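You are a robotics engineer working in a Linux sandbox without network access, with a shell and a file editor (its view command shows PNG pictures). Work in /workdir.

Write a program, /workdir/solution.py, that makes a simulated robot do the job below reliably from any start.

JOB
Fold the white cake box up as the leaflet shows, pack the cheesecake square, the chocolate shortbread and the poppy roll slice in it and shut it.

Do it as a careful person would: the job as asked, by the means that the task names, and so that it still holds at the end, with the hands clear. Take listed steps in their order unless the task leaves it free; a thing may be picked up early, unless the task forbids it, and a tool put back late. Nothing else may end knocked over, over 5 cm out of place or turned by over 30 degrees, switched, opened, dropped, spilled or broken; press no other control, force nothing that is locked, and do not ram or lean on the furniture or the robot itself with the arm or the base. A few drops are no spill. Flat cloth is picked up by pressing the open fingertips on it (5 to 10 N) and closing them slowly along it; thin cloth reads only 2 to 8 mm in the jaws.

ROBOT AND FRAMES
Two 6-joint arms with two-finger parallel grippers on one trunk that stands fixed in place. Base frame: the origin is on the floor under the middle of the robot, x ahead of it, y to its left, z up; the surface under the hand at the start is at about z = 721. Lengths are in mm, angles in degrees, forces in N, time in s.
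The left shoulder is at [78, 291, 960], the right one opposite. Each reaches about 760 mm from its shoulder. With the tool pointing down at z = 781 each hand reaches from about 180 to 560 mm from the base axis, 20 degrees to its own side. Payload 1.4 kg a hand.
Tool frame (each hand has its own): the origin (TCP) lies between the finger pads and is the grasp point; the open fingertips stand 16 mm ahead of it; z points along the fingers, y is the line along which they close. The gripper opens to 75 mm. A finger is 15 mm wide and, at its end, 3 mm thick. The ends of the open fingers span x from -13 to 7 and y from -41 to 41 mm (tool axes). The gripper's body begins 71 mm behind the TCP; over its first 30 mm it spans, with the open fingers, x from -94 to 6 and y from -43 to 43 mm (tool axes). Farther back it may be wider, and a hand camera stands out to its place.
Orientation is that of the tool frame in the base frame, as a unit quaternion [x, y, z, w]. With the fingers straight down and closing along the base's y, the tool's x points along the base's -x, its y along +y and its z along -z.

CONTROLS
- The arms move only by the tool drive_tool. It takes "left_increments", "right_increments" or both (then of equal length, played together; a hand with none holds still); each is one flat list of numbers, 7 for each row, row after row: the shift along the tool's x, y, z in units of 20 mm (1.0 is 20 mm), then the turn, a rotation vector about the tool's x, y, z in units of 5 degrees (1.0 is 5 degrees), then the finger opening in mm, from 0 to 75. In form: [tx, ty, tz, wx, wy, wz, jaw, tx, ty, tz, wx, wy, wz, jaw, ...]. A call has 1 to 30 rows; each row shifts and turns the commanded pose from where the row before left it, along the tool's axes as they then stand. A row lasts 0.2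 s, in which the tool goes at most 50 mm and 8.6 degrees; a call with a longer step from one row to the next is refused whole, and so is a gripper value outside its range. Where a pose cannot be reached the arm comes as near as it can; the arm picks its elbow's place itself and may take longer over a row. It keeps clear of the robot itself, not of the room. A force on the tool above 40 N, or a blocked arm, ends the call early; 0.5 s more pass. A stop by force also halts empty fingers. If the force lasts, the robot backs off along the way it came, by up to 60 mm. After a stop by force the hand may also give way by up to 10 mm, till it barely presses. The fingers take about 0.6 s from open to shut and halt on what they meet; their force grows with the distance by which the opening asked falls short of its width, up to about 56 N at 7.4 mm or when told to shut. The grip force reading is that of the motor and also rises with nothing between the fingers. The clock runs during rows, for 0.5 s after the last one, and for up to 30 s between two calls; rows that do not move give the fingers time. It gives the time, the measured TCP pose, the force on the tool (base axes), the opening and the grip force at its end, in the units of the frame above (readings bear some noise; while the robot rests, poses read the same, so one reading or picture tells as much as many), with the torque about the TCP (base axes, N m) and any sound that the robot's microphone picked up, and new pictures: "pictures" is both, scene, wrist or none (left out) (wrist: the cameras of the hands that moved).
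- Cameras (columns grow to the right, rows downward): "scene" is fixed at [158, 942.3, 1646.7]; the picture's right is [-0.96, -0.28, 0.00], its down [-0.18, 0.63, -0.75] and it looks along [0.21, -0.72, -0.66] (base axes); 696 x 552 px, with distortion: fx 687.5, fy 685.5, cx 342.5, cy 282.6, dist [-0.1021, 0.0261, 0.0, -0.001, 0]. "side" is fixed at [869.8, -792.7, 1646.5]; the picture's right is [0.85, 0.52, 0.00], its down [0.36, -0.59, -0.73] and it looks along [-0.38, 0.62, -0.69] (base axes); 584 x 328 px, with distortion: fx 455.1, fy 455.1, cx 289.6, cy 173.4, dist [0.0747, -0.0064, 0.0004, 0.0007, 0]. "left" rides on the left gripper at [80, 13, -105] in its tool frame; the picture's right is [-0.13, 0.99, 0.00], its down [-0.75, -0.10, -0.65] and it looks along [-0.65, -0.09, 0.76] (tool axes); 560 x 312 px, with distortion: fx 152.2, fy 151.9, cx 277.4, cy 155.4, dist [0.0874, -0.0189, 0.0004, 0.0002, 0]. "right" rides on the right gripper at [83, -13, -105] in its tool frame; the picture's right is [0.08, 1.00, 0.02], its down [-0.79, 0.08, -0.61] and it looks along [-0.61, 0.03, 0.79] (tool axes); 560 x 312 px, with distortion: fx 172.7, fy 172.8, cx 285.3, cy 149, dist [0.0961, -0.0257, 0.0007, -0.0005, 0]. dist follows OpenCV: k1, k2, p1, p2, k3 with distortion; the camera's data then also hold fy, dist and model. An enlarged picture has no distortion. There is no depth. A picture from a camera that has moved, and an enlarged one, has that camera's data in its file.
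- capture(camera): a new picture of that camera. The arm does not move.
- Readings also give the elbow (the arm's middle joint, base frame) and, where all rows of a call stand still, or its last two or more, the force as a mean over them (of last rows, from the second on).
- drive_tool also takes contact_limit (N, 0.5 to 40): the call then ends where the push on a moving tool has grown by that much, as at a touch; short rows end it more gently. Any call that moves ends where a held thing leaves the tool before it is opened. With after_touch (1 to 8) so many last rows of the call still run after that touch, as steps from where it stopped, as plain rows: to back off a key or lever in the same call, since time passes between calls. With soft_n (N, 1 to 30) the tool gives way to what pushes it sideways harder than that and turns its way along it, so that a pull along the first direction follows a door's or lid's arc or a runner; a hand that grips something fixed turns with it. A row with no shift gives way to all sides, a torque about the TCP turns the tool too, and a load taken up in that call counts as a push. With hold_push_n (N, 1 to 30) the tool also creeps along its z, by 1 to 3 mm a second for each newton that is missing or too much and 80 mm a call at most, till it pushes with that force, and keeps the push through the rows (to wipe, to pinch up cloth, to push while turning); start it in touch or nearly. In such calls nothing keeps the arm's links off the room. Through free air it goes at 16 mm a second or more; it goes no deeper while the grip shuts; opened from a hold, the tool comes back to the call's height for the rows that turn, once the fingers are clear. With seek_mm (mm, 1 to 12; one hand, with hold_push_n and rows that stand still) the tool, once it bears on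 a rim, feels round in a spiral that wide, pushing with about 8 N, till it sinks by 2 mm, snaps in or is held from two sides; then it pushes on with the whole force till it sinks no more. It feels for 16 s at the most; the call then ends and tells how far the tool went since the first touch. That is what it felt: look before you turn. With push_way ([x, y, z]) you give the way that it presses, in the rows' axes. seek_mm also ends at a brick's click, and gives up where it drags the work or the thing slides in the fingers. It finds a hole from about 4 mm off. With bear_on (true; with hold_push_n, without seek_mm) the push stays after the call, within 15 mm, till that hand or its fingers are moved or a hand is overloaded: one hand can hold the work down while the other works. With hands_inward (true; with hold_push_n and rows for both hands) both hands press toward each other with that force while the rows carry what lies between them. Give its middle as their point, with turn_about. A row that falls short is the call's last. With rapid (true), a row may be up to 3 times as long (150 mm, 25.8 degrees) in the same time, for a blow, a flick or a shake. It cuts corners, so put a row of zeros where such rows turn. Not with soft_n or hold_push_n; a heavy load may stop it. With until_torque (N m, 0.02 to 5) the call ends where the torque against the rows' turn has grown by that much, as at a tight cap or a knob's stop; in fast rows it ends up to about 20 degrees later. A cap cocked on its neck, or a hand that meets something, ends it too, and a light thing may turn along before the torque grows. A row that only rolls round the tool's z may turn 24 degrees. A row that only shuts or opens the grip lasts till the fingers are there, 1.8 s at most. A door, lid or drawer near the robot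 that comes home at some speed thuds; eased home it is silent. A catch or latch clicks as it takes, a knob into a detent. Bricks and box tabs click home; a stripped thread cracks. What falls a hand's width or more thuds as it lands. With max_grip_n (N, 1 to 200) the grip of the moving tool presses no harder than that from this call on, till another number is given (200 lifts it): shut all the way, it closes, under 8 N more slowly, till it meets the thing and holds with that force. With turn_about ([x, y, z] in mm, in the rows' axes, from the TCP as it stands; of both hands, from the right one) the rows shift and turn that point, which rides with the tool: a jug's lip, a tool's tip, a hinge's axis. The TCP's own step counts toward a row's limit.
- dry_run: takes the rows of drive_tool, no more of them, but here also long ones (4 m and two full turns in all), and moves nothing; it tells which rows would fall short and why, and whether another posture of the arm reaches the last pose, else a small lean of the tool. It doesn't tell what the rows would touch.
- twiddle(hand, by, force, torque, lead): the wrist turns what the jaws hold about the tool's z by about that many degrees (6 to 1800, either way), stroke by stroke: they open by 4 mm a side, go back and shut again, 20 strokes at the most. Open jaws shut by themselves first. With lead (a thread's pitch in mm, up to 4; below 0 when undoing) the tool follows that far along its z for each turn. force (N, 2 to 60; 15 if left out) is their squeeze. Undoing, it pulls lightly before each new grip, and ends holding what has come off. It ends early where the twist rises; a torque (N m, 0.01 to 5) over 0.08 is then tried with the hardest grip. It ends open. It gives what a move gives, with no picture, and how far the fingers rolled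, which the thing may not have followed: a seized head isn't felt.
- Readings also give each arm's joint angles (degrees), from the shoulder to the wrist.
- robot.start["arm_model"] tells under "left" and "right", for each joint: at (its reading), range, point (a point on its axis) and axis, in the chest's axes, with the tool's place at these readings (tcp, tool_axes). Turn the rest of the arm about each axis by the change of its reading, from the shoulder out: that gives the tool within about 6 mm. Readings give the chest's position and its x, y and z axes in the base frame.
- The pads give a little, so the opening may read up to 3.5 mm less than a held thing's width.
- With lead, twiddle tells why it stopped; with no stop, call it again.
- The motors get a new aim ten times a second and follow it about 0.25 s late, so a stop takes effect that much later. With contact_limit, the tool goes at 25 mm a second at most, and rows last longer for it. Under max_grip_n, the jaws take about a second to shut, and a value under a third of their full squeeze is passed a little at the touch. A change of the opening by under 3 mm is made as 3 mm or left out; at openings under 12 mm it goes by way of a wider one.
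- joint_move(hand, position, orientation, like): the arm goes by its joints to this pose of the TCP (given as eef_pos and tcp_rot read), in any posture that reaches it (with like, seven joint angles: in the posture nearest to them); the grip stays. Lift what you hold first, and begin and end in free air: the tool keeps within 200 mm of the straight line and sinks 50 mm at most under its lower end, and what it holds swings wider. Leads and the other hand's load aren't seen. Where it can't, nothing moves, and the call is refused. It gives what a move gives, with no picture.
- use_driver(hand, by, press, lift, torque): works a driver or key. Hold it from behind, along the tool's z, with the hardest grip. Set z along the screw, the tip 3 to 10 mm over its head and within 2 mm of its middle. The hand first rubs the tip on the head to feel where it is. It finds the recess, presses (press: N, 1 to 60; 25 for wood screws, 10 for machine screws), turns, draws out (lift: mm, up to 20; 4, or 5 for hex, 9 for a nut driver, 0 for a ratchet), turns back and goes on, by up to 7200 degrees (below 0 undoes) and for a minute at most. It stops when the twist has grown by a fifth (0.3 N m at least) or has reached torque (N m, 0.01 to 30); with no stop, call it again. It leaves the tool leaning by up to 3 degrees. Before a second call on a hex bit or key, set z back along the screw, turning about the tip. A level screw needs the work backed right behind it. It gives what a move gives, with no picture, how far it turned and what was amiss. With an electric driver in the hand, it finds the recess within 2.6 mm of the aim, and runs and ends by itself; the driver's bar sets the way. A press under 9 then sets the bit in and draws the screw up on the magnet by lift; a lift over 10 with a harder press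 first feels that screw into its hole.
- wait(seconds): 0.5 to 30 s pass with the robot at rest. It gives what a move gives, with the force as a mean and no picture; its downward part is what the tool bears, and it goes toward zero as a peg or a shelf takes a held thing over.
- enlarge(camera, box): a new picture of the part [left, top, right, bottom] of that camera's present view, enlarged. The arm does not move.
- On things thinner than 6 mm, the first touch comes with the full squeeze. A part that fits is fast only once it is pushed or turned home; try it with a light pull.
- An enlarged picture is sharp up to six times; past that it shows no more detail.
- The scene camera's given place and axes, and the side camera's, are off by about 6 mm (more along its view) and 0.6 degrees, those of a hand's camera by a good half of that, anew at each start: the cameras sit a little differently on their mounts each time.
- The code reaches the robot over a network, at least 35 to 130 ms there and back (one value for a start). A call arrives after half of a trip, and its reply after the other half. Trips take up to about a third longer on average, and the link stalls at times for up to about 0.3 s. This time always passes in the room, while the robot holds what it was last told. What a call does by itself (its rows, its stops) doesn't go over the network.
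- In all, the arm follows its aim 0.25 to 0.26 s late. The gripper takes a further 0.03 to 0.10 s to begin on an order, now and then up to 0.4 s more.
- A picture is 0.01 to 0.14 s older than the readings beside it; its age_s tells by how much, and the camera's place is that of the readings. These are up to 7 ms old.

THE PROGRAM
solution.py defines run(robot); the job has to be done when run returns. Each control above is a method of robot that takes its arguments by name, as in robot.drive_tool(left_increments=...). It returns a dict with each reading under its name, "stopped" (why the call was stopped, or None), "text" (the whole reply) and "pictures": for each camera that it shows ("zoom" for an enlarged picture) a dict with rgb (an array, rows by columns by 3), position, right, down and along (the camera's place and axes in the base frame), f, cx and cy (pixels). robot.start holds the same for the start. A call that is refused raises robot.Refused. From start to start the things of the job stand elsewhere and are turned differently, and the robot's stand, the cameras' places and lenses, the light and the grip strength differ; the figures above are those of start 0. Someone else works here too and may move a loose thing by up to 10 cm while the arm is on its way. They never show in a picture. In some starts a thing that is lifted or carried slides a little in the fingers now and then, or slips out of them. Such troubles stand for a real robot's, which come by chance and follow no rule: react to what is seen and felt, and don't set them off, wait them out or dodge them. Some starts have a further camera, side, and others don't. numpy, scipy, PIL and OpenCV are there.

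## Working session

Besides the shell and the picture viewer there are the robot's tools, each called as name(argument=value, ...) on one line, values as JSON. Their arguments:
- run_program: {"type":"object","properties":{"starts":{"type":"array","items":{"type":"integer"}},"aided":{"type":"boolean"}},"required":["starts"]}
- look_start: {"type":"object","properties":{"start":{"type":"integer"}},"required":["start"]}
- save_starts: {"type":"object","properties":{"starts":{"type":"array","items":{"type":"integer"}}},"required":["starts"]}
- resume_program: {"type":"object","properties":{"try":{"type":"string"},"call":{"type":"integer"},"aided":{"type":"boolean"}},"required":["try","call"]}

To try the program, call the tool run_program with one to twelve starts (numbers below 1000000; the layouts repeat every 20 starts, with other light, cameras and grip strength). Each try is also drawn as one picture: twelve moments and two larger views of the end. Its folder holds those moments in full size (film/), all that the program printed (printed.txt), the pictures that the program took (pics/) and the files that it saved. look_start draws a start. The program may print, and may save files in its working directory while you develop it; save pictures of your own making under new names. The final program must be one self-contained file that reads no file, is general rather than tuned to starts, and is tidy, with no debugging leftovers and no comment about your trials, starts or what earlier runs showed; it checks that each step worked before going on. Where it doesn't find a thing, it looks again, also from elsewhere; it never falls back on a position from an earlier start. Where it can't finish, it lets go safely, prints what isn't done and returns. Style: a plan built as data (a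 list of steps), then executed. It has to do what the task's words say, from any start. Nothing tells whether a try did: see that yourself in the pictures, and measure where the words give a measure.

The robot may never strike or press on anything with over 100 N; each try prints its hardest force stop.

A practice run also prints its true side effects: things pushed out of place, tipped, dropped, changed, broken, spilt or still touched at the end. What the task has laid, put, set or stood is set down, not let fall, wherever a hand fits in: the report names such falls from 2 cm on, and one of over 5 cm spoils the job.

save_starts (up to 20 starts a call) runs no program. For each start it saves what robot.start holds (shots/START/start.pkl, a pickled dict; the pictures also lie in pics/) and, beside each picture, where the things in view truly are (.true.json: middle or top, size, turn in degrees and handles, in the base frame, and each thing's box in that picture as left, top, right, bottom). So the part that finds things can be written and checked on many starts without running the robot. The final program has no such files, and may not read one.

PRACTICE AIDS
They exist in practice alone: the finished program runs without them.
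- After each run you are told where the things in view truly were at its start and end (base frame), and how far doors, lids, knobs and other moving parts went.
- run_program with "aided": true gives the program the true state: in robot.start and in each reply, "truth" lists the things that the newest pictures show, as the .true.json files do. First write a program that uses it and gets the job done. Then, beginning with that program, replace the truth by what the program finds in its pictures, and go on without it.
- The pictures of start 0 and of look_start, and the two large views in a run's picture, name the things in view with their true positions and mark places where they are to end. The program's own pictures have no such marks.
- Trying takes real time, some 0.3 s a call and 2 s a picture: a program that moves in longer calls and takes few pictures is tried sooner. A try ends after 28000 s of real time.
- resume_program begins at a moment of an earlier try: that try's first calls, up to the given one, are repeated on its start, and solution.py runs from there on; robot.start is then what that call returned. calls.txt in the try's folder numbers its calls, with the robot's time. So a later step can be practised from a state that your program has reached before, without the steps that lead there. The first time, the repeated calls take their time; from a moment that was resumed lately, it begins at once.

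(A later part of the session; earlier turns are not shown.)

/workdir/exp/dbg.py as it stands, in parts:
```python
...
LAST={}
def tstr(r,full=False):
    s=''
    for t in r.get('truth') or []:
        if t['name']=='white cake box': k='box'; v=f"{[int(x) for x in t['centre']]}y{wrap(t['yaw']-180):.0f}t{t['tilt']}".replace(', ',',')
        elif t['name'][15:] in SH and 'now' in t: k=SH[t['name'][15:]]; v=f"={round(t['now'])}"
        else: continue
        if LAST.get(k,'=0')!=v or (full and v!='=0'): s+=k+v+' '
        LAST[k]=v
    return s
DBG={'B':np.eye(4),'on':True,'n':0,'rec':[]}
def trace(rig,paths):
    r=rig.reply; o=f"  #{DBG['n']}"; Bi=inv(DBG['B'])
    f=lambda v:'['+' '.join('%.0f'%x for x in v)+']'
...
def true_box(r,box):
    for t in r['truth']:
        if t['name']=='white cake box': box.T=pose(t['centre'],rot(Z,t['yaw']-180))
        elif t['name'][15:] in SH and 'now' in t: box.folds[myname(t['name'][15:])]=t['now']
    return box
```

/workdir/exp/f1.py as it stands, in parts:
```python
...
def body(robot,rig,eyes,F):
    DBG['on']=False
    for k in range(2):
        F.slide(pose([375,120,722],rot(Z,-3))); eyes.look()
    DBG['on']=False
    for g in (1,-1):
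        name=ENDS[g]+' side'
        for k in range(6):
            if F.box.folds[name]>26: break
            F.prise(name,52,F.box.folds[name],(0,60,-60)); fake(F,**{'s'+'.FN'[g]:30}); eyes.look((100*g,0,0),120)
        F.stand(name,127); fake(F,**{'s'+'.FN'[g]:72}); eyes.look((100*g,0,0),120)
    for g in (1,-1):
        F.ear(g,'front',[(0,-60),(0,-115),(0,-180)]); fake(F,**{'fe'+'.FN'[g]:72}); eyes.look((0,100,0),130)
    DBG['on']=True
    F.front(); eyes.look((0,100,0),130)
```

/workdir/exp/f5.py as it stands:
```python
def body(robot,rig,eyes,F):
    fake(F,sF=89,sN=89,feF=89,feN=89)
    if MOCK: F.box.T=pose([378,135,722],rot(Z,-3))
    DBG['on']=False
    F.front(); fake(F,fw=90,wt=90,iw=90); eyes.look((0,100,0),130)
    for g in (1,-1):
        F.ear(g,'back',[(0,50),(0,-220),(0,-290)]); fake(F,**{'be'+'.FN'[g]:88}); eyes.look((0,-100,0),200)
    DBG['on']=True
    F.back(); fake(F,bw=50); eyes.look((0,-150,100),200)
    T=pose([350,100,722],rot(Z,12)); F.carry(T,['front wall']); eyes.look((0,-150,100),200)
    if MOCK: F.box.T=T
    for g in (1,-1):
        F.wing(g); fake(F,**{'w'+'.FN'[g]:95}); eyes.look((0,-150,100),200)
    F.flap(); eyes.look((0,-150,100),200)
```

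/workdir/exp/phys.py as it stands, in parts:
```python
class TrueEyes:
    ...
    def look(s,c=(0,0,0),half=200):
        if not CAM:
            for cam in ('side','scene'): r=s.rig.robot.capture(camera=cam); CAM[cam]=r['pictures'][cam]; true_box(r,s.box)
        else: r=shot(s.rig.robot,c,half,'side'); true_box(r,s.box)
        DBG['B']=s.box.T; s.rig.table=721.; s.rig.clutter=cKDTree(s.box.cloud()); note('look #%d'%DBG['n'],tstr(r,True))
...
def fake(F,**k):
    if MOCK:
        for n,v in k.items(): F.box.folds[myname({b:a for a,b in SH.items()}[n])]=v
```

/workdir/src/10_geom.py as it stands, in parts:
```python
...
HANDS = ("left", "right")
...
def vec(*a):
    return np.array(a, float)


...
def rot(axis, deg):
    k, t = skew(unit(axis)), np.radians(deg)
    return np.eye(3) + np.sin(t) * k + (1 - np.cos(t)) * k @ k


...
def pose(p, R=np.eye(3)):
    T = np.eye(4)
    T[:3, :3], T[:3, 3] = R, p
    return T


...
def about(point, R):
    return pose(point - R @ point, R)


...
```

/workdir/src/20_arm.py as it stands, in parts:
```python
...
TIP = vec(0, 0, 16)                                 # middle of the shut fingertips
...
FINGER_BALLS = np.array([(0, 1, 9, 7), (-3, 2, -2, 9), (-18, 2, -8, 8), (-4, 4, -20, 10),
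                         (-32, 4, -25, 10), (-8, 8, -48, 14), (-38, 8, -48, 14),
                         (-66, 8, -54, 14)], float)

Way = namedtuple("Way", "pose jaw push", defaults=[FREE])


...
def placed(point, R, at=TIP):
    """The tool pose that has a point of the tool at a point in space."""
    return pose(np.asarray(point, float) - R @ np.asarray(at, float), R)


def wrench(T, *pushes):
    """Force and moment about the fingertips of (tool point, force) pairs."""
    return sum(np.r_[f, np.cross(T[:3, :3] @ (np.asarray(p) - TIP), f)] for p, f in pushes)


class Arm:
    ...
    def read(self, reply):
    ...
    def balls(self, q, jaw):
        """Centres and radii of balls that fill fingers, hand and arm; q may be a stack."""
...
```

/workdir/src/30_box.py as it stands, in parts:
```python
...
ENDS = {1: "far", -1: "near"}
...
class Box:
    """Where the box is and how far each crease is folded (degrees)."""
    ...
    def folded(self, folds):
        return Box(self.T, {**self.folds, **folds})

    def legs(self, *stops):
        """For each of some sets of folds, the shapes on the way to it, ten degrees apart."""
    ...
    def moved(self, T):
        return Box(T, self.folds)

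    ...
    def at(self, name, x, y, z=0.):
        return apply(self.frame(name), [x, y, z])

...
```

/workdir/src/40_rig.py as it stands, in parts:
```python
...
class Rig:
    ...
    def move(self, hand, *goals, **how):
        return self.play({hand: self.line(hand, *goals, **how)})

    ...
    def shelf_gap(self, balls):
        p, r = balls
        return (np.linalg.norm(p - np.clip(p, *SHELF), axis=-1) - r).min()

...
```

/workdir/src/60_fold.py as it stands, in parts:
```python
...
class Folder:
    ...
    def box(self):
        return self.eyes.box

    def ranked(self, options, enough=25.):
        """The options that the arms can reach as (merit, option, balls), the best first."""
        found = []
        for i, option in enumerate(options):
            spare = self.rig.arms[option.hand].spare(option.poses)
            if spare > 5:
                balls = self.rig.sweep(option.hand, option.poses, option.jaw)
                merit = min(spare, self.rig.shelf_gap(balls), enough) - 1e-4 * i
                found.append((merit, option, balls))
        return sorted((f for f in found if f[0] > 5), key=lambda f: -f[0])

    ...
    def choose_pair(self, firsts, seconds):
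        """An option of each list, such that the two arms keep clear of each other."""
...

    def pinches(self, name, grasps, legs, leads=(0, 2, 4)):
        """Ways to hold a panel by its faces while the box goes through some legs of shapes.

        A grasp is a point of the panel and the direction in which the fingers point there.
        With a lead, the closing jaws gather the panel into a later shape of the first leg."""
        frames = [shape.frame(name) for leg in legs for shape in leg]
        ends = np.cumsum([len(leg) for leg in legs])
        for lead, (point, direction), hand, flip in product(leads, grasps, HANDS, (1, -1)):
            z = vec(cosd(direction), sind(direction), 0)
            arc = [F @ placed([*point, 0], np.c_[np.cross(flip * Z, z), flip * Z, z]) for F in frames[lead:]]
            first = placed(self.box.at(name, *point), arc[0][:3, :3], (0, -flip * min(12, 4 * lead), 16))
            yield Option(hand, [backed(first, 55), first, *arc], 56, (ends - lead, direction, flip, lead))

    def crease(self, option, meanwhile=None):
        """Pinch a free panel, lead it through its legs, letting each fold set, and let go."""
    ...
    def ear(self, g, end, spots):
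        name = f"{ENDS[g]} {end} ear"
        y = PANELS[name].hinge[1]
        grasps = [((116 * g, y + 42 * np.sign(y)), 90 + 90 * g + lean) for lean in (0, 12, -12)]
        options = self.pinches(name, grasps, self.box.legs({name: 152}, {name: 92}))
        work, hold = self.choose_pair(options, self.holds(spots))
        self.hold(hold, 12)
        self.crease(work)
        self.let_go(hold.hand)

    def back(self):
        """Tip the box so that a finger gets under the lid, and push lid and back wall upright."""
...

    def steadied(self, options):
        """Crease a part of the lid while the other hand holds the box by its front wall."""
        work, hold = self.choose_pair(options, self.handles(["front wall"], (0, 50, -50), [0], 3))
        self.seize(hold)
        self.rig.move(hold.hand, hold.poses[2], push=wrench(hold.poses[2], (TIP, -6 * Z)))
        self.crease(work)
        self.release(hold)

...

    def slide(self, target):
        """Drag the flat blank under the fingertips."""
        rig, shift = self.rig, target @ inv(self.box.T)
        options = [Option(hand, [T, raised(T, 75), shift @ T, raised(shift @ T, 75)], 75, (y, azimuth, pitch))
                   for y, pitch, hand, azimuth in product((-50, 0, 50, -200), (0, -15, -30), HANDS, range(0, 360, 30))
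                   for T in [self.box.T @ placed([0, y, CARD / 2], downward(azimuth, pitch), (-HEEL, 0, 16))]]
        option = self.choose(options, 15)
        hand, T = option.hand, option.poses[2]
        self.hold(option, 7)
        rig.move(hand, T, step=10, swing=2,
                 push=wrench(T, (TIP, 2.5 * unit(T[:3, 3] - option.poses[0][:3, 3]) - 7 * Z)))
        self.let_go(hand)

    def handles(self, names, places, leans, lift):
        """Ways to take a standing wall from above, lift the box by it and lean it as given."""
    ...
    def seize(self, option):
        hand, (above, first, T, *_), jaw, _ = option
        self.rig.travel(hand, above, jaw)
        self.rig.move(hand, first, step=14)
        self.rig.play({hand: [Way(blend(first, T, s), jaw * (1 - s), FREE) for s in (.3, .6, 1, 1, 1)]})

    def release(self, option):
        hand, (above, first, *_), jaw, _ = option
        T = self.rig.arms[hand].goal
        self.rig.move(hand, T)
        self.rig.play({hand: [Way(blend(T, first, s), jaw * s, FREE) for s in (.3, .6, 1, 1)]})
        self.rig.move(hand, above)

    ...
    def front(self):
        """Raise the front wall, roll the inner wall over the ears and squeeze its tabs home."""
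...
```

```bash
cd /workdir && python3 - <<'EOF'
s=open('/workdir/src/60_fold.py').read()
a=s.index('    def steadied('); b=s.index('    def slide(')
new='''    def steadied(self, options, tip):
        """Crease a part of the lid while the other hand holds the box by its front wall."""
        work, hold = self.choose_pair(options(self.box.moved(self.box.T @ about(vec(0, 89.6, 0), rot(-X, tip)))),
                                      self.handles(["front wall"], (0, 50, -50), (0, tip), 3))
        _, _, level, tipped, _ = hold.poses
        self.seize(hold)
        self.rig.move(hold.hand, tipped, swing=3, push=wrench(tipped, (TIP, -5 * Z)))
        self.crease(work)
        self.rig.move(hold.hand, level, swing=3)
        self.release(hold)

    def wing(self, g, tip):
        name, now = ENDS[g] + " wing", self.box.folds["back wall"]
        grasps = [((118 * g, -278), 90 + g * lean) for lean in (0, 15, -15)]
        self.steadied(lambda box: [option for wall in (now, 68, 85) for option in self.pinches(
            name, grasps, box.legs({name: 163, "back wall": wall}, {name: 98, "back wall": now}), (0, 3, 5), [g])], tip)

    def flap(self, tip):
        now = self.box.folds["back wall"]
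        grasps = [((0, -338), 90 + lean) for lean in (0, 20, -20, 40, -40)]
        self.steadied(lambda box: [option for wall in (30, 20, 10) for option in self.pinches(
            "flap", grasps, box.legs({"flap": 118, "back wall": wall}, {"flap": 70, "back wall": now}), (0, 3))], tip)

'''
s=s[:a]+new+s[b:]
s=s.replace("leads=(0, 2, 4)):","leads=(0, 2, 4), flips=(1, -1)):").replace("product(leads, grasps, HANDS, (1, -1))","product(leads, grasps, HANDS, flips)").replace("first = placed(self.box.at(name, *point), arc","first = placed(legs[0][0].at(name, *point), arc")
open('/workdir/src/60_fold.py','w').write(s)
s=open('exp/f5.py').read()
s=s.replace("pose([350,100,722],rot(Z,12))","pose([380,130,722],rot(Z,-11))").replace("F.wing(g)","F.wing(g,7-7*g)").replace("F.flap()","F.flap(0)")
open('exp/f5.py','w').write(s)
EOF
./mk f5 && python3 mock.py && grep -v '  #' log.txt | cut -c1-170 | tail -7
```

```text
Traceback (most recent call last):
  File "/workdir/mock.py", line 34, in <module>
    G['run'](m); print('calls',m.n,'sim',round(m.t),'cpu',round(time.time()-t))
    ~~~~~~~~^^^
  File "solution.py", line 1060, in run
    try: body(*setup(robot,robot.start['time']>0))
         ~~~~^^^^^^^^^^^^^^^^^^^^^^^^^^^^^^^^^^^^^
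  File "solution.py", line 1083, in body
    F.flap(0); eyes.look((0,-150,100),200)
    ~~~~~~^^^
  File "solution.py", line 884, in flap
    self.steadied(lambda box: [option for wall in (30, 20, 10) for option in self.pinches(
    ~~~~~~~~~~~~~^^^^^^^^^^^^^^^^^^^^^^^^^^^^^^^^^^^^^^^^^^^^^^^^^^^^^^^^^^^^^^^^^^^^^^^^^
  File "solution.py", line 866, in steadied
    work, hold = self.choose_pair(options(self.box.moved(self.box.T @ about(vec(0, 89.6, 0), rot(-X, tip)))),
                 ~~~~~~~~~~~~~~~~^^^^^^^^^^^^^^^^^^^^^^^^^^^^^^^^^^^^^^^^^^^^^^^^^^^^^^^^^^^^^^^^^^^^^^^^^^^^
  File "solution.py", line 652, in choose_pair
    raise Failure("there is no room for both hands")
Failure: there is no room for both hands
```

```bash
cd /workdir && sed -i 's/for wall in (30, 20, 10) for option/for wall in (20, 10, 2) for option/; s/{"flap": 70, "back wall": now}), (0, 3))\], tip)/{"flap": 70, "back wall": 30}), (0, 3))], tip)/' src/60_fold.py && ./mk f5 && python3 mock.py 2>&1 | tail -3 && grep -v '  #' log.txt | cut -c1-170 | tail -7
```

```text
calls 148 sim 259 cpu 2
look #96 
pair 13.3 [('right', (array([18, 26]), 90, 1, 0)), ('left', ('front wall', 0, 0, 1))]
look #114 
pair 25.0 [('right', (array([15, 23]), 90, -1, 3)), ('left', ('front wall', 0, 0, 1))]
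look #131 
pair 25.0 [('right', (array([13, 19]), 90, 1, 0)), ('left', ('front wall', 0, 0, 1))]
look #148 
```

resume_program(try="runs/033_start12", call=176, aided=true)

```text
start 12: the program crashed; ended at 556 s after 104 calls; force stops 0; side effects: none; picture: runs/037_start12/film.png
truly, at the start (base frame, mm): white cake box middle [369.0, 17.0, 722.0], turned 175.0 degrees; cheesecake square middle [599.0, 23.0, 734.0], turned -178.0 degrees; white cake box inside top [369.0, 16.0, 723.0], turned 175.0 degrees; chocolate shortbread middle [590.0, 114.0, 732.0], turned -84.0 degrees; poppy roll slice middle [575.0, -102.0, 732.0], turned -52.0 degrees; white cake box front wall middle [379.0, 132.0, 722.0], turned to -0.0 degrees (shut 90.0, open 0.0); white cake box wall top middle [381.0, 161.0, 722.0], turned to -0.0 degrees (shut 90.0, open 0.0); white cake box lid middle [350.0, -210.0, 722.0], turned to 0.0 degrees (shut 90.0, open 0.0); white cake box inner wall middle [384.0, 188.0, 722.0], turned to -0.0 degrees (shut 90.0, open 0.0); white cake box back wall middle [359.0, -98.0, 722.0], turned to -0.0 degrees (shut 90.0, open 0.0); white cake box right front ear middle [268.0, 142.0, 722.0], turned to -0.0 degrees (shut 90.0, open 0.0); white cake box left lid wing middle [452.0, -222.0, 722.0], turned to 0.0 degrees (shut 90.0, open 0.0); white cake box right lid wing middle [247.0, -205.0, 722.0], turned to 0.0 degrees (shut 90.0, open 0.0); white cake box left front ear middle [490.0, 124.0, 722.0], turned to -0.0 degrees (shut 90.0, open 0.0); white cake box left back ear middle [471.0, -107.0, 722.0], turned to 0.0 degrees (shut 90.0, open 0.0); white cake box right back ear middle [248.0, -88.0, 722.0], turned to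 0.0 degrees (shut 90.0, open 0.0)
truly, at the end (base frame, mm): white cake box middle [383.0, 130.0, 722.0], turned 170.0 degrees; cheesecake square middle [599.0, 23.0, 734.0], turned -178.0 degrees; white cake box inside top [383.0, 129.0, 723.0], turned 170.0 degrees; chocolate shortbread middle [590.0, 114.0, 732.0], turned -84.0 degrees; poppy roll slice middle [575.0, -102.0, 732.0], turned -52.0 degrees; white cake box wall top middle [398.0, 216.0, 774.0], turned to 88.7 degrees (shut 90.0, open 0.0); white cake box inner wall middle [398.0, 214.0, 748.0], turned to 90.5 degrees (shut 90.0, open 0.0); white cake box front wall middle [399.0, 219.0, 748.0], turned to 89.5 degrees (shut 90.0, open 0.0); white cake box right front ear middle [343.0, 226.0, 747.0], turned to 89.6 degrees (shut 90.0, open 0.0); white cake box left front ear middle [454.0, 206.0, 748.0], turned to 89.6 degrees (shut 90.0, open 0.0); white cake box lid flap middle [325.0, -195.0, 765.0], turned to -7.2 degrees (shut 90.0, open 0.0); white cake box left lid wing middle [424.0, -105.0, 763.0], turned to 93.4 degrees (shut 90.0, open 0.0); white cake box right side middle [299.0, 145.0, 748.0], turned to 90.8 degrees (shut 90.0, open 0.0); white cake box left side middle [468.0, 115.0, 748.0], turned to 89.2 degrees (shut 90.0, open 0.0); white cake box lid middle [344.0, -92.0, 742.0], turned to 13.7 degrees (shut 90.0, open 0.0); white cake box right back ear middle [311.0, 54.0, 747.0], turned to 88.5 degrees (shut 90.0, open 0.0)
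truly, parts that move: white cake box front wall turns from 90 (shut) to 0 (open) degrees: -0 at the start, -0 to 90.5 on the way, 89.5 at the end; white cake box wall top turns from 90 (shut) to 0 (open) degrees: -0 at the start, -0 to 101.9 on the way, 88.7 at the end; white cake box lid turns from 90 (shut) to 0 (open) degrees: 0 at the start, -1.7 to 67.3 on the way, 13.7 at the end; white cake box inner wall turns from 90 (shut) to 0 (open) degrees: -0 at the start, -0 to 107.1 on the way, 90.5 at the end; white cake box back wall turns from 90 (shut) to 0 (open) degrees: -0 at the start, -5.2 to 0.8 on the way, -0 at the end; white cake box right front ear turns from 90 (shut) to 0 (open) degrees: -0 at the start, -19.4 to 151.8 on the way, 89.6 at the end; white cake box left lid wing turns from 90 (shut) to 0 (open) degrees: 0 at the start, 0 to 159.1 on the way, 93.4 at the end; white cake box right lid wing turns from 90 (shut) to 0 (open) degrees: 0 at the start, 0 to 0.4 on the way, 0.4 at the end
Traceback (most recent call last):
  File "solution.py", line 1060, in run
    try: body(*setup(robot,robot.start['time']>0))
         ~~~~^^^^^^^^^^^^^^^^^^^^^^^^^^^^^^^^^^^^^
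  File "solution.py", line 1082, in body
    F.wing(g,7-7*g); fake(F,**{'w'+'.FN'[g]:95}); eyes.look((0,-150,100),200)
    ~~~~~~^^^^^^^^^
  File "solution.py", line 878, in wing
    self.steadied(lambda box: [option for wall in (now, 68, 85) for option in self.pinches(
    ~~~~~~~~~~~~~^^^^^^^^^^^^^^^^^^^^^^^^^^^^^^^^^^^^^^^^^^^^^^^^^^^^^^^^^^^^^^^^^^^^^^^^^^
  File "solution.py", line 866, in steadied
    work, hold = self.choose_pair(options(self.box.moved(self.box.T @ about(vec(0, 89.6, 0), rot(-X, tip)))),
                 ~~~~~~~~~~~~~~~~^^^^^^^^^^^^^^^^^^^^^^^^^^^^^^^^^^^^^^^^^^^^^^^^^^^^^^^^^^^^^^^^^^^^^^^^^^^^
  File "solution.py", line 652, in choose_pair
    raise Failure("there is no room for both hands")
<run_path>.Failure: there is no room for both hands
```

```bash
cd /workdir && ./lg 110 135
```

```text
look #4 box[375,134,722]y-3t0 feN=89 beN=-6 beF=-9 sN=88 feF=88 sF=87 
pair 25.0 [('left', (180, -15)), ('right', ('near side', -30, -70, 1))]
  #20 l[11 84 12] e[5 -3 5] w6.6 g10 box[375,130,722]y-2t0 iw=92 fw=90 wt=88 beN=-5 feF=90 feN=90 sN=92 sF=90  {'heard': 'click, click'
look #27 box[376,132,722]y-2t0 wt=88 iw=91 fw=90 beN=-5 feF=90 feN=90 sN=92 sF=90 beF=-9 
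pair 15.2 [('left', (array([14, 22]), 180, 1, 4)), ('right', ((0, -290), 240, -45))]
look #41 box[385,132,722]y-4t0 beF=82 bw=-1 sF=92 beN=-5 sN=92 wt=88 feF=90 
pair 21.4 [('left', (array([17, 25]), -12, 1, 0)), ('right', ((0, -290), 180, 0))]
look #56 box[386,132,722]y-4t0 beN=89 sN=91 bw=-1 beF=82 sF=92 feN=90 wt=88 
pair 22.2 [('right', (180, -30)), ('left', ('front wall', 0, 0, 1))]
  #57 l[0 89 75] e[0 -0 2] w44.0  
  #58 l[-0 90 19] e[-0 -0 1] w44.0  
  #59 l[-1 89 18] e[-1 -1 0] w5.7 g54 wt=89  
  #60 r[4 -386 70] e[-1 1 -2] w0.0 g41 iw=92  
  #61 r[2 -376 15] e[-3 1 -1] w0.0 g41  
  #62 l[-1 92 19] e[-1 -1 1] w5.7 g53 box[386,134,739]y-4t11 lid=-2  
  #63 r[4 -329 65] e[-2 -1 -2] w0.0 g42 lid=4 sF=91  
  #64 l[-0 90 18] e[-0 1 0] w5.7 g53 box[387,134,722]y-4t1 fl=2 sF=90 lid=12  
  #65 r[4 -315 105] e[-1 -2 -2] w0.0 g40 box[387,134,723]y-4t1 fl=3 lid=15  
  #66 r[4 -295 140] e[-1 -3 -4] w0.0 g41 lid=25  
  #67 r[3 -266 173] e[-2 -2 -4] w0.0 g41 iw=91 lid=33  
  #68 r[2 -235 199] e[-3 -4 -5] w0.0 g42 box[386,134,723]y-4t1 lid=44  
  #69 r[3 -197 221] e[-2 -3 -4] w0.0 g41 lid=55  
  #70 r[4 -156 236] e[-1 -3 -4] w0.0 g41 box[387,134,723]y-4t1 lid=67  
  #71 r[4 -112 245] e[-1 -1 -2] w0.0 g41 box[387,134,722]y-4t0 iw=92 bw=0 lid=14  
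  #72 r[5 -70 245] e[-0 -2 -2] w0.0 g41  
  #74 r[2 -286 149] e[-3 2 -1] w0.0 g41 fl=1  
  #75 r[-23 -318 179] e[-3 0 -1] w0.0 g40  
  #76 l[1 89 19] e[1 -0 1] w5.7 g54  
  #77 l[-0 89 19] e[-0 -1 1] w43.8 iw=91 wt=88  
  #78 l[-3 89 71] e[-3 -0 -2] w43.8  
look #79 box[387,134,722]y-4t0 wt=88 iw=91 fw=90 feN=90 feF=90 sN=91 sF=90 fl=1 beN=89 lid=14 beF=82 
choose 15.0 left ('front wall', 0, 0, 1)
  #80 l[-3 88 72] e[-3 -2 -1] w43.8  
  #81 l[-1 88 20] e[-1 -2 2] w43.8  
  #82 l[-3 88 18] e[-3 -2 0] w5.7 g53 box[386,134,722]y-4t0 wt=89  
  #83 l[5 85 18] e[1 0 0] w5.7 g53 box[382,131,722]y-11t0  
  #84 l[5 84 18] e[1 -0 0] w5.7 g53  
  #85 l[5 84 18] e[0 -1 0] w43.8 wt=88  
  #86 l[2 84 69] e[-2 -1 -4] w43.8  
look #87 box[382,131,722]y-11t0 wt=88 iw=91 fw=90 feN=90 feF=90 sN=91 sF=90 fl=1 beN=89 lid=14 beF=82 
pair 17.1 [('right', (array([15, 23]), 105, 1, 3)), ('left', ('front wall', 0, 0, 1))]
  #88 l[-1 88 71] e[-1 -2 -2] w43.8  
  #89 l[-1 88 19] e[-1 -2 1] w43.8  
  #90 l[-2 88 18] e[-2 -1 0] w5.7 g53 box[382,132,722]y-11t0 wt=89  
  #91 l[-2 88 18] e[-2 -1 0] w5.7 g54  
  #92 r[124 -311 72] e[-1 3 1] w55.7  
  #93 r[115 -269 42] e[3 -0 1] w55.7  
  #94 r[111 -257 78] e[-2 -1 -7] w1.5 g20 wF=28 lid=21 beN=88  
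  #95 r[47 -127 179] e[-1 -10 -6] w1.5 g20 box[383,130,725]y-10t2 iw=90 wt=90 fl=-18 wF=159 lid=36 sF=89  
  #97 r[76 -265 67] e[-2 0 1] w1.5 g20 box[383,130,722]y-10t0 iw=91 wt=89 wF=99 fl=-7 lid=14  
  #98 r[76 -265 67] e[-2 0 1] w36.5 wF=93  
  #99 r[74 -312 91] e[-2 2 -1] w36.5  
  #100 l[-1 88 18] e[-1 -2 0] w5.7 g52  
  #101 l[-1 88 18] e[-1 -2 -0] w5.7 g54  
  #102 l[-1 88 18] e[-1 -2 -0] w44.2 iw=90  
  #103 l[-3 88 70] e[-3 -2 -3] w44.2  
look #104 box[383,130,722]y-10t0 wt=89 iw=90 fw=90 feN=90 feF=90 fl=-7 wF=93 sN=91 sF=89 lid=14 beN=88 
```

```bash
cd /workdir
sed -i 's/self.box.legs({name: 152}, {name: 92})/self.box.legs({name: 162}, {name: 96})/' src/60_fold.py
python3 - <<'EOF'
s=open('/workdir/exp/f5.py').read()
s=s.replace("F.front(); fake","fake").replace("""        F.ear(g,'back',[(0,50),(0,-220),(0,-290)]); fake(F,**{'be'+'.FN'[g]:88}); eyes.look((0,-100,0),200)
    DBG['on']=True
    F.back();""","""      for k in range(2):
        if F.box.folds[ENDS[g]+' back ear']>88: break
        F.ear(g,'back',[(0,50),(0,-220),(0,-290)]); fake(F,**{'be'+'.FN'[g]:90}); eyes.look((0,-100,0),200)
    DBG['on']=True
    F.back(); DBG['on']=False;""")
open('/workdir/exp/f5.py','w').write(s)
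EOF
./mk f5 && python3 mock.py 2>&1 | tail -1
```

```text
calls 114 sim 207 cpu 2
```

resume_program(try="runs/037_start12", call=203, aided=true)

```text
start 12: the program crashed; ended at 578 s after 90 calls; force stops 1, the hardest at 59 N; side effects: cake box front is still touched; cake box inner is still touched; picture: runs/038_start12/film.png
truly, at the start (base frame, mm): white cake box middle [369.0, 17.0, 722.0], turned 175.0 degrees; cheesecake square middle [599.0, 23.0, 734.0], turned -178.0 degrees; white cake box inside top [369.0, 16.0, 723.0], turned 175.0 degrees; chocolate shortbread middle [590.0, 114.0, 732.0], turned -84.0 degrees; poppy roll slice middle [575.0, -102.0, 732.0], turned -52.0 degrees; white cake box front wall middle [379.0, 132.0, 722.0], turned to -0.0 degrees (shut 90.0, open 0.0); white cake box wall top middle [381.0, 161.0, 722.0], turned to -0.0 degrees (shut 90.0, open 0.0); white cake box lid middle [350.0, -210.0, 722.0], turned to 0.0 degrees (shut 90.0, open 0.0); white cake box inner wall middle [384.0, 188.0, 722.0], turned to -0.0 degrees (shut 90.0, open 0.0); white cake box back wall middle [359.0, -98.0, 722.0], turned to -0.0 degrees (shut 90.0, open 0.0); white cake box right front ear middle [268.0, 142.0, 722.0], turned to -0.0 degrees (shut 90.0, open 0.0); white cake box left lid wing middle [452.0, -222.0, 722.0], turned to 0.0 degrees (shut 90.0, open 0.0); white cake box right lid wing middle [247.0, -205.0, 722.0], turned to 0.0 degrees (shut 90.0, open 0.0); white cake box left front ear middle [490.0, 124.0, 722.0], turned to -0.0 degrees (shut 90.0, open 0.0); white cake box left back ear middle [471.0, -107.0, 722.0], turned to 0.0 degrees (shut 90.0, open 0.0); white cake box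 right back ear middle [248.0, -88.0, 722.0], turned to 0.0 degrees (shut 90.0, open 0.0)
truly, at the end (base frame, mm): white cake box middle [381.0, 137.0, 722.0], turned 168.0 degrees; cheesecake square middle [599.0, 23.0, 734.0], turned -178.0 degrees; white cake box inside top [381.0, 136.0, 723.0], turned 168.0 degrees; chocolate shortbread middle [590.0, 114.0, 732.0], turned -84.0 degrees; poppy roll slice middle [575.0, -102.0, 732.0], turned -52.0 degrees; white cake box inner wall middle [399.0, 220.0, 748.0], turned to 90.7 degrees (shut 90.0, open 0.0); white cake box front wall middle [400.0, 224.0, 748.0], turned to 90.0 degrees (shut 90.0, open 0.0); white cake box wall top middle [399.0, 222.0, 774.0], turned to 89.9 degrees (shut 90.0, open 0.0); white cake box right front ear middle [344.0, 234.0, 747.0], turned to 89.6 degrees (shut 90.0, open 0.0); white cake box left lid wing middle [435.0, -107.0, 755.0], turned to 0.8 degrees (shut 90.0, open 0.0); white cake box lid flap middle [313.0, -185.0, 777.0], turned to 1.0 degrees (shut 90.0, open 0.0); white cake box lid middle [335.0, -82.0, 754.0], turned to -3.0 degrees (shut 90.0, open 0.0); white cake box left side middle [465.0, 119.0, 748.0], turned to 90.5 degrees (shut 90.0, open 0.0); white cake box right side middle [297.0, 154.0, 748.0], turned to 90.9 degrees (shut 90.0, open 0.0); white cake box left back ear middle [420.0, 41.0, 747.0], turned to 94.0 degrees (shut 90.0, open 0.0); white cake box right back ear middle [307.0, 65.0, 747.0], turned to 93.4 degrees (shut 90.0, open 0.0)
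truly, parts that move: white cake box front wall turns from 90 (shut) to 0 (open) degrees: -0 at the start, -0 to 90.5 on the way, 90 at the end; white cake box wall top turns from 90 (shut) to 0 (open) degrees: -0 at the start, -0 to 101.9 on the way, 89.9 at the end; white cake box lid turns from 90 (shut) to 0 (open) degrees: 0 at the start, -3 to 14.6 on the way, -3 at the end; white cake box inner wall turns from 90 (shut) to 0 (open) degrees: -0 at the start, -0 to 107.1 on the way, 90.7 at the end; white cake box back wall turns from 90 (shut) to 0 (open) degrees: -0 at the start, -5.4 to 18.9 on the way, 18.9 at the end; white cake box right front ear turns from 90 (shut) to 0 (open) degrees: -0 at the start, -0 to 90 on the way, 89.6 at the end; white cake box left lid wing turns from 90 (shut) to 0 (open) degrees: 0 at the start, 0 to 0.8 on the way, 0.8 at the end; white cake box right lid wing turns from 90 (shut) to 0 (open) degrees: 0 at the start, 0 to 0.4 on the way, 0.4 at the end
Traceback (most recent call last):
  File "solution.py", line 1060, in run
    try: body(*setup(robot,robot.start['time']>0))
         ~~~~^^^^^^^^^^^^^^^^^^^^^^^^^^^^^^^^^^^^^
  File "solution.py", line 1084, in body
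    F.wing(g,7-7*g); fake(F,**{'w'+'.FN'[g]:95}); eyes.look((0,-150,100),200)
    ~~~~~~^^^^^^^^^
  File "solution.py", line 878, in wing
    self.steadied(lambda box: [option for wall in (now, 68, 85) for option in self.pinches(
    ~~~~~~~~~~~~~^^^^^^^^^^^^^^^^^^^^^^^^^^^^^^^^^^^^^^^^^^^^^^^^^^^^^^^^^^^^^^^^^^^^^^^^^^
  File "solution.py", line 871, in steadied
    self.crease(work)
    ~~~~~~~~~~~^^^^^^
  File "solution.py", line 815, in crease
    rig.move(hand, *arc[a:b], swing=7)
    ~~~~~~~~^^^^^^^^^^^^^^^^^^^^^^^^^^
  File "solution.py", line 489, in move
    return self.play({hand: self.line(hand, *goals, **how)})
           ~~~~~~~~~^^^^^^^^^^^^^^^^^^^^^^^^^^^^^^^^^^^^^^^^
  File "solution.py", line 456, in play
    raise Failure(why)
<run_path>.Failure: stopped in row 19 (right hand): the force on the tool passed its limit at 59 N (the readings are from after the stop); the commanded pose is now the measured one
```

```bash
cd /workdir && ./lg 60 135
```

```text
look #4 box[376,132,722]y-2t0 wt=88 iw=91 fw=90 beN=-5 feN=90 feF=90 sN=92 sF=90 beF=-9 
look #5 box[376,132,722]y-2t0 wt=88 iw=91 fw=90 beN=-5 feN=90 feF=90 sN=92 sF=90 beF=-9 
pair 15.1 [('left', (array([15, 23]), 180, 1, 4)), ('right', ((0, -290), 240, -45))]
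look #19 box[398,134,722]y-8t0 beF=80 sF=91 beN=-5 sN=92 wt=88 iw=91 
pair 25.0 [('left', (array([ 6, 14]), 168, 1, 4)), ('right', ((0, -220), 220, -45))]
look #33 box[398,135,722]y-8t0 beF=94 lid=1 bw=-1 sF=90 beN=-5 sN=92 wt=88 iw=91 
pair 21.1 [('left', (array([14, 22]), 0, 1, 4)), ('right', ((0, -290), 280, -45))]
look #47 box[395,134,722]y-7t0 beN=94 bw=-1 lid=1 sN=92 beF=94 sF=90 wt=88 feN=90 
pair 21.1 [('right', (180, -15)), ('left', ('front wall', 0, 0, 1))]
  #48 l[-2 88 70] e[-2 -2 -3] w44.0  
  #49 l[-1 88 20] e[-1 -2 2] w44.0  
  #50 l[-1 89 18] e[-1 -1 -0] w5.7 g53 box[395,135,722]y-7t0 wt=89 lid=0  
  #51 r[5 -385 71] e[-1 1 0] w0.0 g30  
  #52 r[5 -376 15] e[-1 0 0] w0.0 g30  
  #53 l[-1 93 18] e[-1 -0 0] w5.7 g53 box[395,137,738]y-7t11 lid=-2  
  #54 r[4 -329 64] e[-2 -2 -2] w0.0 g30 lid=2  
  #55 l[-1 90 18] e[-1 1 -0] w5.5 g53 box[395,136,722]y-7t0 fl=2 lid=10  
  #56 r[6 -314 103] e[-0 -1 -3] w0.0 g30 box[395,136,723]y-7t1 lid=14  
  #57 r[5 -293 140] e[-0 -3 -3] w0.0 g30 fl=3 lid=15  
  #58 r[6 -265 172] e[0 -2 -4] w0.0 g30 box[395,136,722]y-7t0  
  #59 r[5 -232 199] e[-0 -2 -4] w0.0 g30 box[395,136,722]y-7t1 lid=14  
  #60 r[6 -195 221] e[-0 -2 -3] w0.0 g30 box[395,136,722]y-7t0  
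  #61 r[7 -155 236] e[1 -3 -3] w0.0 g30 lid=13  
  #62 r[7 -113 246] e[1 -3 0] w0.0 g30 lid=12  
  #63 r[6 -69 247] e[1 -2 1] w0.0 g31 lid=11  
  #65 r[6 -286 151] e[0 1 2] w0.0 g31 fl=2 lid=0  
  #66 r[-7 -320 182] e[0 1 -1] w0.0 g30 fl=1 lid=-1  
  #67 l[0 90 19] e[0 0 1] w5.7 g52  
  #68 l[1 90 19] e[1 0 1] w43.8 box[396,136,722]y-7t0 wt=88 lid=-2  
  #69 l[-1 90 69] e[-1 1 -4] w43.8  
look #70 box[396,136,722]y-7t0 wt=88 iw=91 fw=90 feN=90 fl=1 feF=90 sN=92 sF=90 lid=-2 beN=94 beF=94 
choose 15.0 left ('front wall', 0, 0, 1)
look #78 box[386,134,722]y-10t0 wt=89 iw=91 fw=90 feN=90 fl=1 feF=90 sN=91 sF=90 lid=-2 beN=94 
pair 13.2 [('right', (array([13, 23]), 105, 1, 5)), ('left', ('front wall', 0, 0, 1))]
  #88 r[76 -273 49] e[-2 6 21] w0.0 g36 box[381,137,722]y-12t0 wt=90 wF=1 lid=-3  {'stopped': 'stopped in row 19 (right hand): the forc
```

```bash
cd /workdir && python3 - <<'EOF'
import pickle,numpy as np
np.set_printoptions(precision=1,suppress=True,linewidth=200)
R=pickle.load(open('runs/038_start12/rec.pkl','rb'))
for r in R[:13]:
    h,qc,q,lead,wt,push,qg,w,p=r
    print(h[0],p,round(w,1),np.degrees(q),np.degrees(q-qg))
EOF
```

```text
r [   2.7 -285.6   78. ] 49.7 [ 15.   10.1 145.3 -13.   61.6 -35.5] [-0.1  0.7 -0.6  0.3 -0.  -0.1]
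r [  -1.6 -286.9    2.4] 49.7 [ 15.   29.4 147.9 -34.6  61.6 -35.7] [-0.1 -0.4 -0.   1.4 -0.  -0.3]
r [  -1.3 -287.2    2.4] 49.5 [ 15.   29.6 148.3 -34.1  62.3 -34.9] [-0.1  0.2 -0.   0.7  0.2  0.4]
l [  83.9 -120.3   88. ] 56.3 [32.2 55.  58.4 65.2 91.3 92. ] [-0.1 -0.7  0.7 -0.3  0.1 -0.1]
l [  83.6 -122.3   33.6] 56.3 [32.4 59.3 62.9 56.3 91.3 92.3] [ 0.1 -0.6  0.3 -0.2  0.1  0.2]
l [  69.8 -120.1   24.6] 1.1 [33.  57.2 69.2 52.4 91.2 93. ] [-0.4  0.8 -0.2 -0.7  0.  -0.2]
l [ 75.1 -62.1  26.2] 2.9 [ 33.6  57.3  68.1  50.3  89.2 -25.8] [-0.2  0.5 -0.6 -3.3 -2.1 13.9]
l [ 58.8 -89.3  28. ] 1.1 [33.3 57.3 67.8 50.7 91.6 26.1] [-0.3  0.4 -0.8 -3.   0.3  0. ]
l [ 48.7 -83.4  28.4] 36.1 [33.4 57.3 68.  53.2 91.6 26.2] [-0.2  0.4 -0.5 -0.4  0.3  0.1]
l [ 44.7 -81.   80.5] 36.1 [33.3 53.3 63.4 63.1 91.4 26.2] [-0.3  1.  -0.7  0.5  0.2  0.1]
r [   0.6 -284.6    7.4] 49.7 [ 14.8  28.7 148.1 -35.1  60.7 -35.6] [-0.3 -0.5  0.1  0.3 -0.9 -0.2]
r [  -0.4 -285.6   79. ] 49.7 [ 14.8   9.5 146.2 -13.5  60.9 -35.7] [-0.3  0.1  0.3 -0.2 -0.7 -0.3]
r [   3.5 -220.1   78.4] 49.7 [ 37.3  12.8 144.6 -24.7  94.2   1.9] [-0.2  0.1  0.3 -0.2 -0.  -0.2]
```

View /workdir/runs/038_start12/film.png

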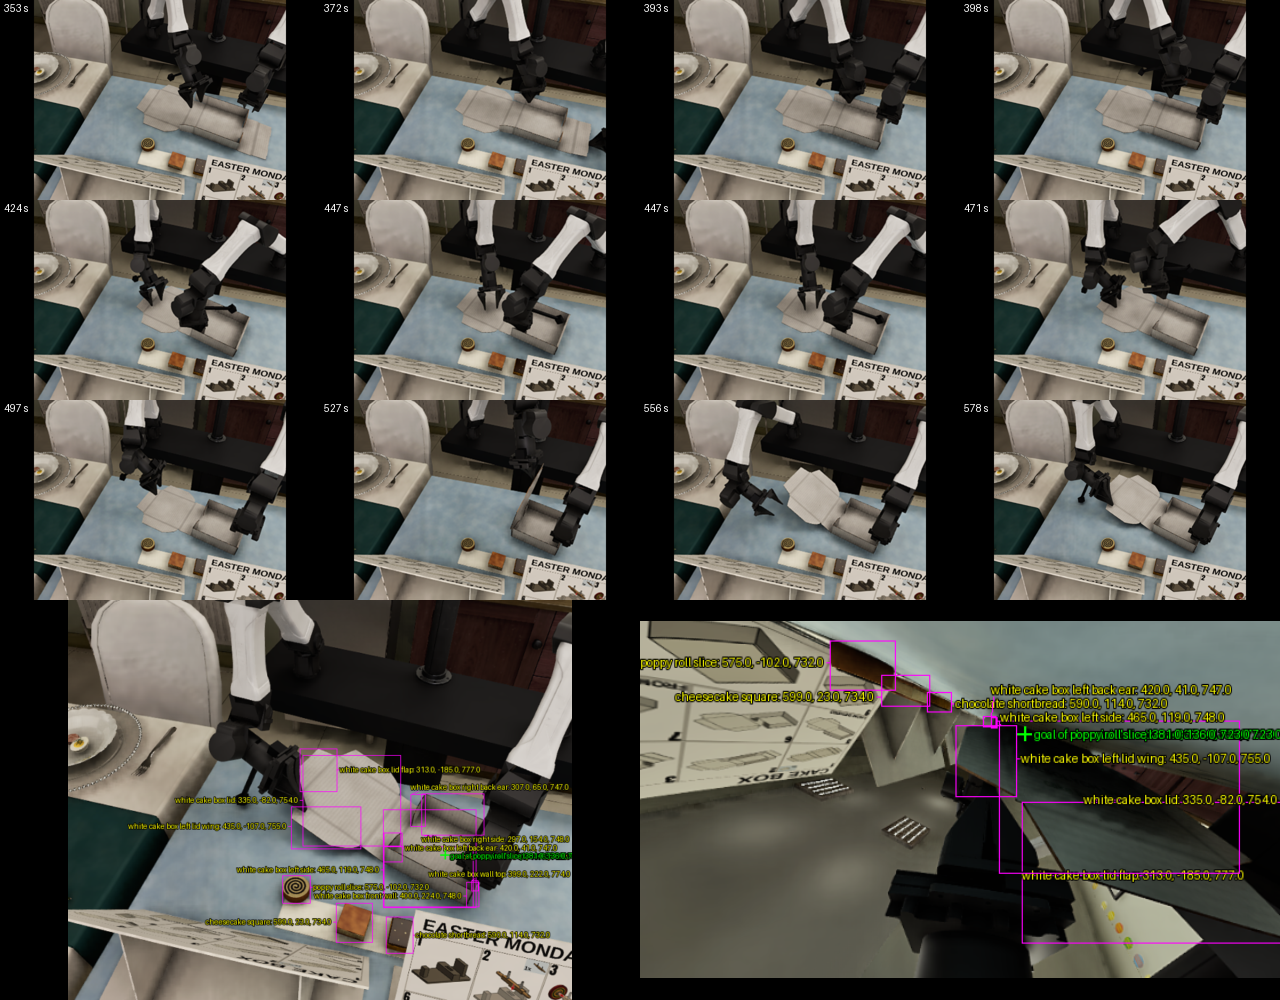

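```bash
cd /workdir && python3 - <<'EOF'
s=open('exp/dbg.py').read()
s=s.replace("""t['now']
    return box""","""t['now']
    for t in r['truth']:
        if t['name']=='white cake box lid':
            a=np.arange(-5,100,.5); box.folds['back wall']=a[np.argmin([np.linalg.norm(box.folded({'back wall':x}).at('lid',0,-227.6)-t['centre']) for x in a])]
    return box""")
s=s.replace("""        LAST[k]=v
    return s""","""        LAST[k]=v
    b=round(true_box(r,TB).folds['back wall']) if r.get('truth') else 0
    if b>3 and (full or b!=LAST.get('B')): s+=f'BW={b}'
    LAST['B']=b
    return s""").replace("LAST={}","LAST={}; TB=Box(np.eye(4))")
open('exp/dbg.py','w').write(s)
s=open('src/60_fold.py').read()
s=s.replace("merit = min(spare, self.rig.shelf_gap(balls), enough) - 1e-4 * i","""over = (balls[0][:, FINGERS:, 2] - balls[1][FINGERS:]).min() - self.rig.table
                merit = min(spare, self.rig.shelf_gap(balls), over, enough) - 1e-4 * i""")
s=s.replace("""        grasps = [((116 * g, y + 42 * np.sign(y)), 90 + 90 * g + lean) for lean in (0, 12, -12)]
        options = self.pinches(name, grasps, self.box.legs({name: 162}, {name: 96}))
""","""        keen, legs = int(-g * np.sign(y)) * -1, self.box.legs({name: 160}, {name: 96})
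        options = [option for flip, leans in ((keen, (0, 15, -12)), (-keen, (20, 32))) for option in self.pinches(
            name, [((119 * g, y + 42 * np.sign(y)), 90 + 90 * g + keen * lean) for lean in leans], legs, flips=[flip])]
""").replace("int(-g * np.sign(y)) * -1","g if y > 0 else -g")
open('src/60_fold.py','w').write(s)
s=open('src/20_arm.py').read()
s=s.replace("\nWay = namedtuple","FINGERS = 2 * len(FINGER_BALLS)\n\nWay = namedtuple")
open('src/20_arm.py','w').write(s)
EOF
./mk f5 && python3 mock.py 2>&1 | tail -1; grep pair log.txt | cut -c1-150
```

```text
Failure: there is no room for both hands
```

```bash
cd /workdir && sed -i 's/(-keen, (20, 32))/(-keen, (15, 6, 25))/; s/((119 \* g, y + 42 \* np.sign(y))/((121 * g, y + 44 * np.sign(y))/' src/60_fold.py && ./mk f5 && python3 mock.py 2>&1 | tail -1; grep pair log.txt | cut -c1-150
```

```text
calls 115 sim 207 cpu 2
pair 9.1 [('left', (array([14, 22]), 174, 1, 4)), ('right', ((0, -290), 240, -45))]
pair 10.8 [('left', (array([18, 26]), -12, 1, 0)), ('right', ((0, -290), 180, -15))]
pair 22.9 [('right', (180, -15)), ('left', ('front wall', 0, 0, 1))]
pair 13.3 [('right', (array([18, 26]), 90, 1, 0)), ('left', ('front wall', 0, 0, 1))]
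pair 25.0 [('right', (array([15, 23]), 90, -1, 3)), ('left', ('front wall', 0, 0, 1))]
pair 25.0 [('right', (array([13, 19]), 90, 1, 0)), ('left', ('front wall', 0, 0, 1))]
```

resume_program(try="runs/037_start12", call=203, aided=true)

```text
start 12: the program ran to its end; ended at 630 s after 116 calls; force stops 0; side effects: none; picture: runs/039_start12/film.png
truly, at the start (base frame, mm): white cake box middle [369.0, 17.0, 722.0], turned 175.0 degrees; cheesecake square middle [599.0, 23.0, 734.0], turned -178.0 degrees; white cake box inside top [369.0, 16.0, 723.0], turned 175.0 degrees; chocolate shortbread middle [590.0, 114.0, 732.0], turned -84.0 degrees; poppy roll slice middle [575.0, -102.0, 732.0], turned -52.0 degrees; white cake box front wall middle [379.0, 132.0, 722.0], turned to -0.0 degrees (shut 90.0, open 0.0); white cake box wall top middle [381.0, 161.0, 722.0], turned to -0.0 degrees (shut 90.0, open 0.0); white cake box lid middle [350.0, -210.0, 722.0], turned to 0.0 degrees (shut 90.0, open 0.0); white cake box inner wall middle [384.0, 188.0, 722.0], turned to -0.0 degrees (shut 90.0, open 0.0); white cake box back wall middle [359.0, -98.0, 722.0], turned to -0.0 degrees (shut 90.0, open 0.0); white cake box right front ear middle [268.0, 142.0, 722.0], turned to -0.0 degrees (shut 90.0, open 0.0); white cake box left lid wing middle [452.0, -222.0, 722.0], turned to 0.0 degrees (shut 90.0, open 0.0); white cake box right lid wing middle [247.0, -205.0, 722.0], turned to 0.0 degrees (shut 90.0, open 0.0); white cake box left front ear middle [490.0, 124.0, 722.0], turned to -0.0 degrees (shut 90.0, open 0.0); white cake box left back ear middle [471.0, -107.0, 722.0], turned to 0.0 degrees (shut 90.0, open 0.0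); white cake box right back ear middle [248.0, -88.0, 722.0], turned to 0.0 degrees (shut 90.0, open 0.0)
truly, at the end (base frame, mm): white cake box middle [381.0, 137.0, 722.0], turned 169.0 degrees; cheesecake square middle [599.0, 23.0, 734.0], turned -178.0 degrees; white cake box inside top [381.0, 136.0, 723.0], turned 169.0 degrees; chocolate shortbread middle [590.0, 114.0, 732.0], turned -84.0 degrees; poppy roll slice middle [575.0, -102.0, 732.0], turned -52.0 degrees; white cake box wall top middle [397.0, 223.0, 774.0], turned to 88.6 degrees (shut 90.0, open 0.0); white cake box inner wall middle [397.0, 220.0, 748.0], turned to 90.5 degrees (shut 90.0, open 0.0); white cake box front wall middle [398.0, 225.0, 748.0], turned to 89.5 degrees (shut 90.0, open 0.0); white cake box right front ear middle [342.0, 234.0, 747.0], turned to 89.6 degrees (shut 90.0, open 0.0); white cake box left side middle [465.0, 121.0, 748.0], turned to 90.9 degrees (shut 90.0, open 0.0); white cake box right side middle [297.0, 153.0, 748.0], turned to 90.9 degrees (shut 90.0, open 0.0); white cake box lid flap middle [320.0, -178.0, 752.0], turned to 66.2 degrees (shut 90.0, open 0.0); white cake box left back ear middle [421.0, 41.0, 747.0], turned to 91.8 degrees (shut 90.0, open 0.0); white cake box right back ear middle [308.0, 64.0, 747.0], turned to 92.8 degrees (shut 90.0, open 0.0); white cake box left lid wing middle [417.0, -104.0, 749.0], turned to 92.8 degrees (shut 90.0, open 0.0); white cake box lid middle [338.0, -86.0, 728.0], turned to 0.8 degrees (shut 90.0, open 0.0)
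truly, parts that move: white cake box front wall turns from 90 (shut) to 0 (open) degrees: -0 at the start, -0 to 90.3 on the way, 89.5 at the end; white cake box wall top turns from 90 (shut) to 0 (open) degrees: -0 at the start, -0 to 89.4 on the way, 88.6 at the end; white cake box lid turns from 90 (shut) to 0 (open) degrees: 0 at the start, -1.8 to 15.6 on the way, 0.8 at the end; white cake box inner wall turns from 90 (shut) to 0 (open) degrees: -0 at the start, -0 to 91.6 on the way, 90.5 at the end; white cake box back wall turns from 90 (shut) to 0 (open) degrees: -0 at the start, -1.9 to 83.6 on the way, 83.6 at the end; white cake box right front ear turns from 90 (shut) to 0 (open) degrees: -0 at the start, -0 to 89.8 on the way, 89.6 at the end; white cake box left lid wing turns from 90 (shut) to 0 (open) degrees: 0 at the start, 0 to 158.3 on the way, 92.8 at the end; white cake box right lid wing turns from 90 (shut) to 0 (open) degrees: 0 at the start, 0 to 0.4 on the way, 0.4 at the end
```

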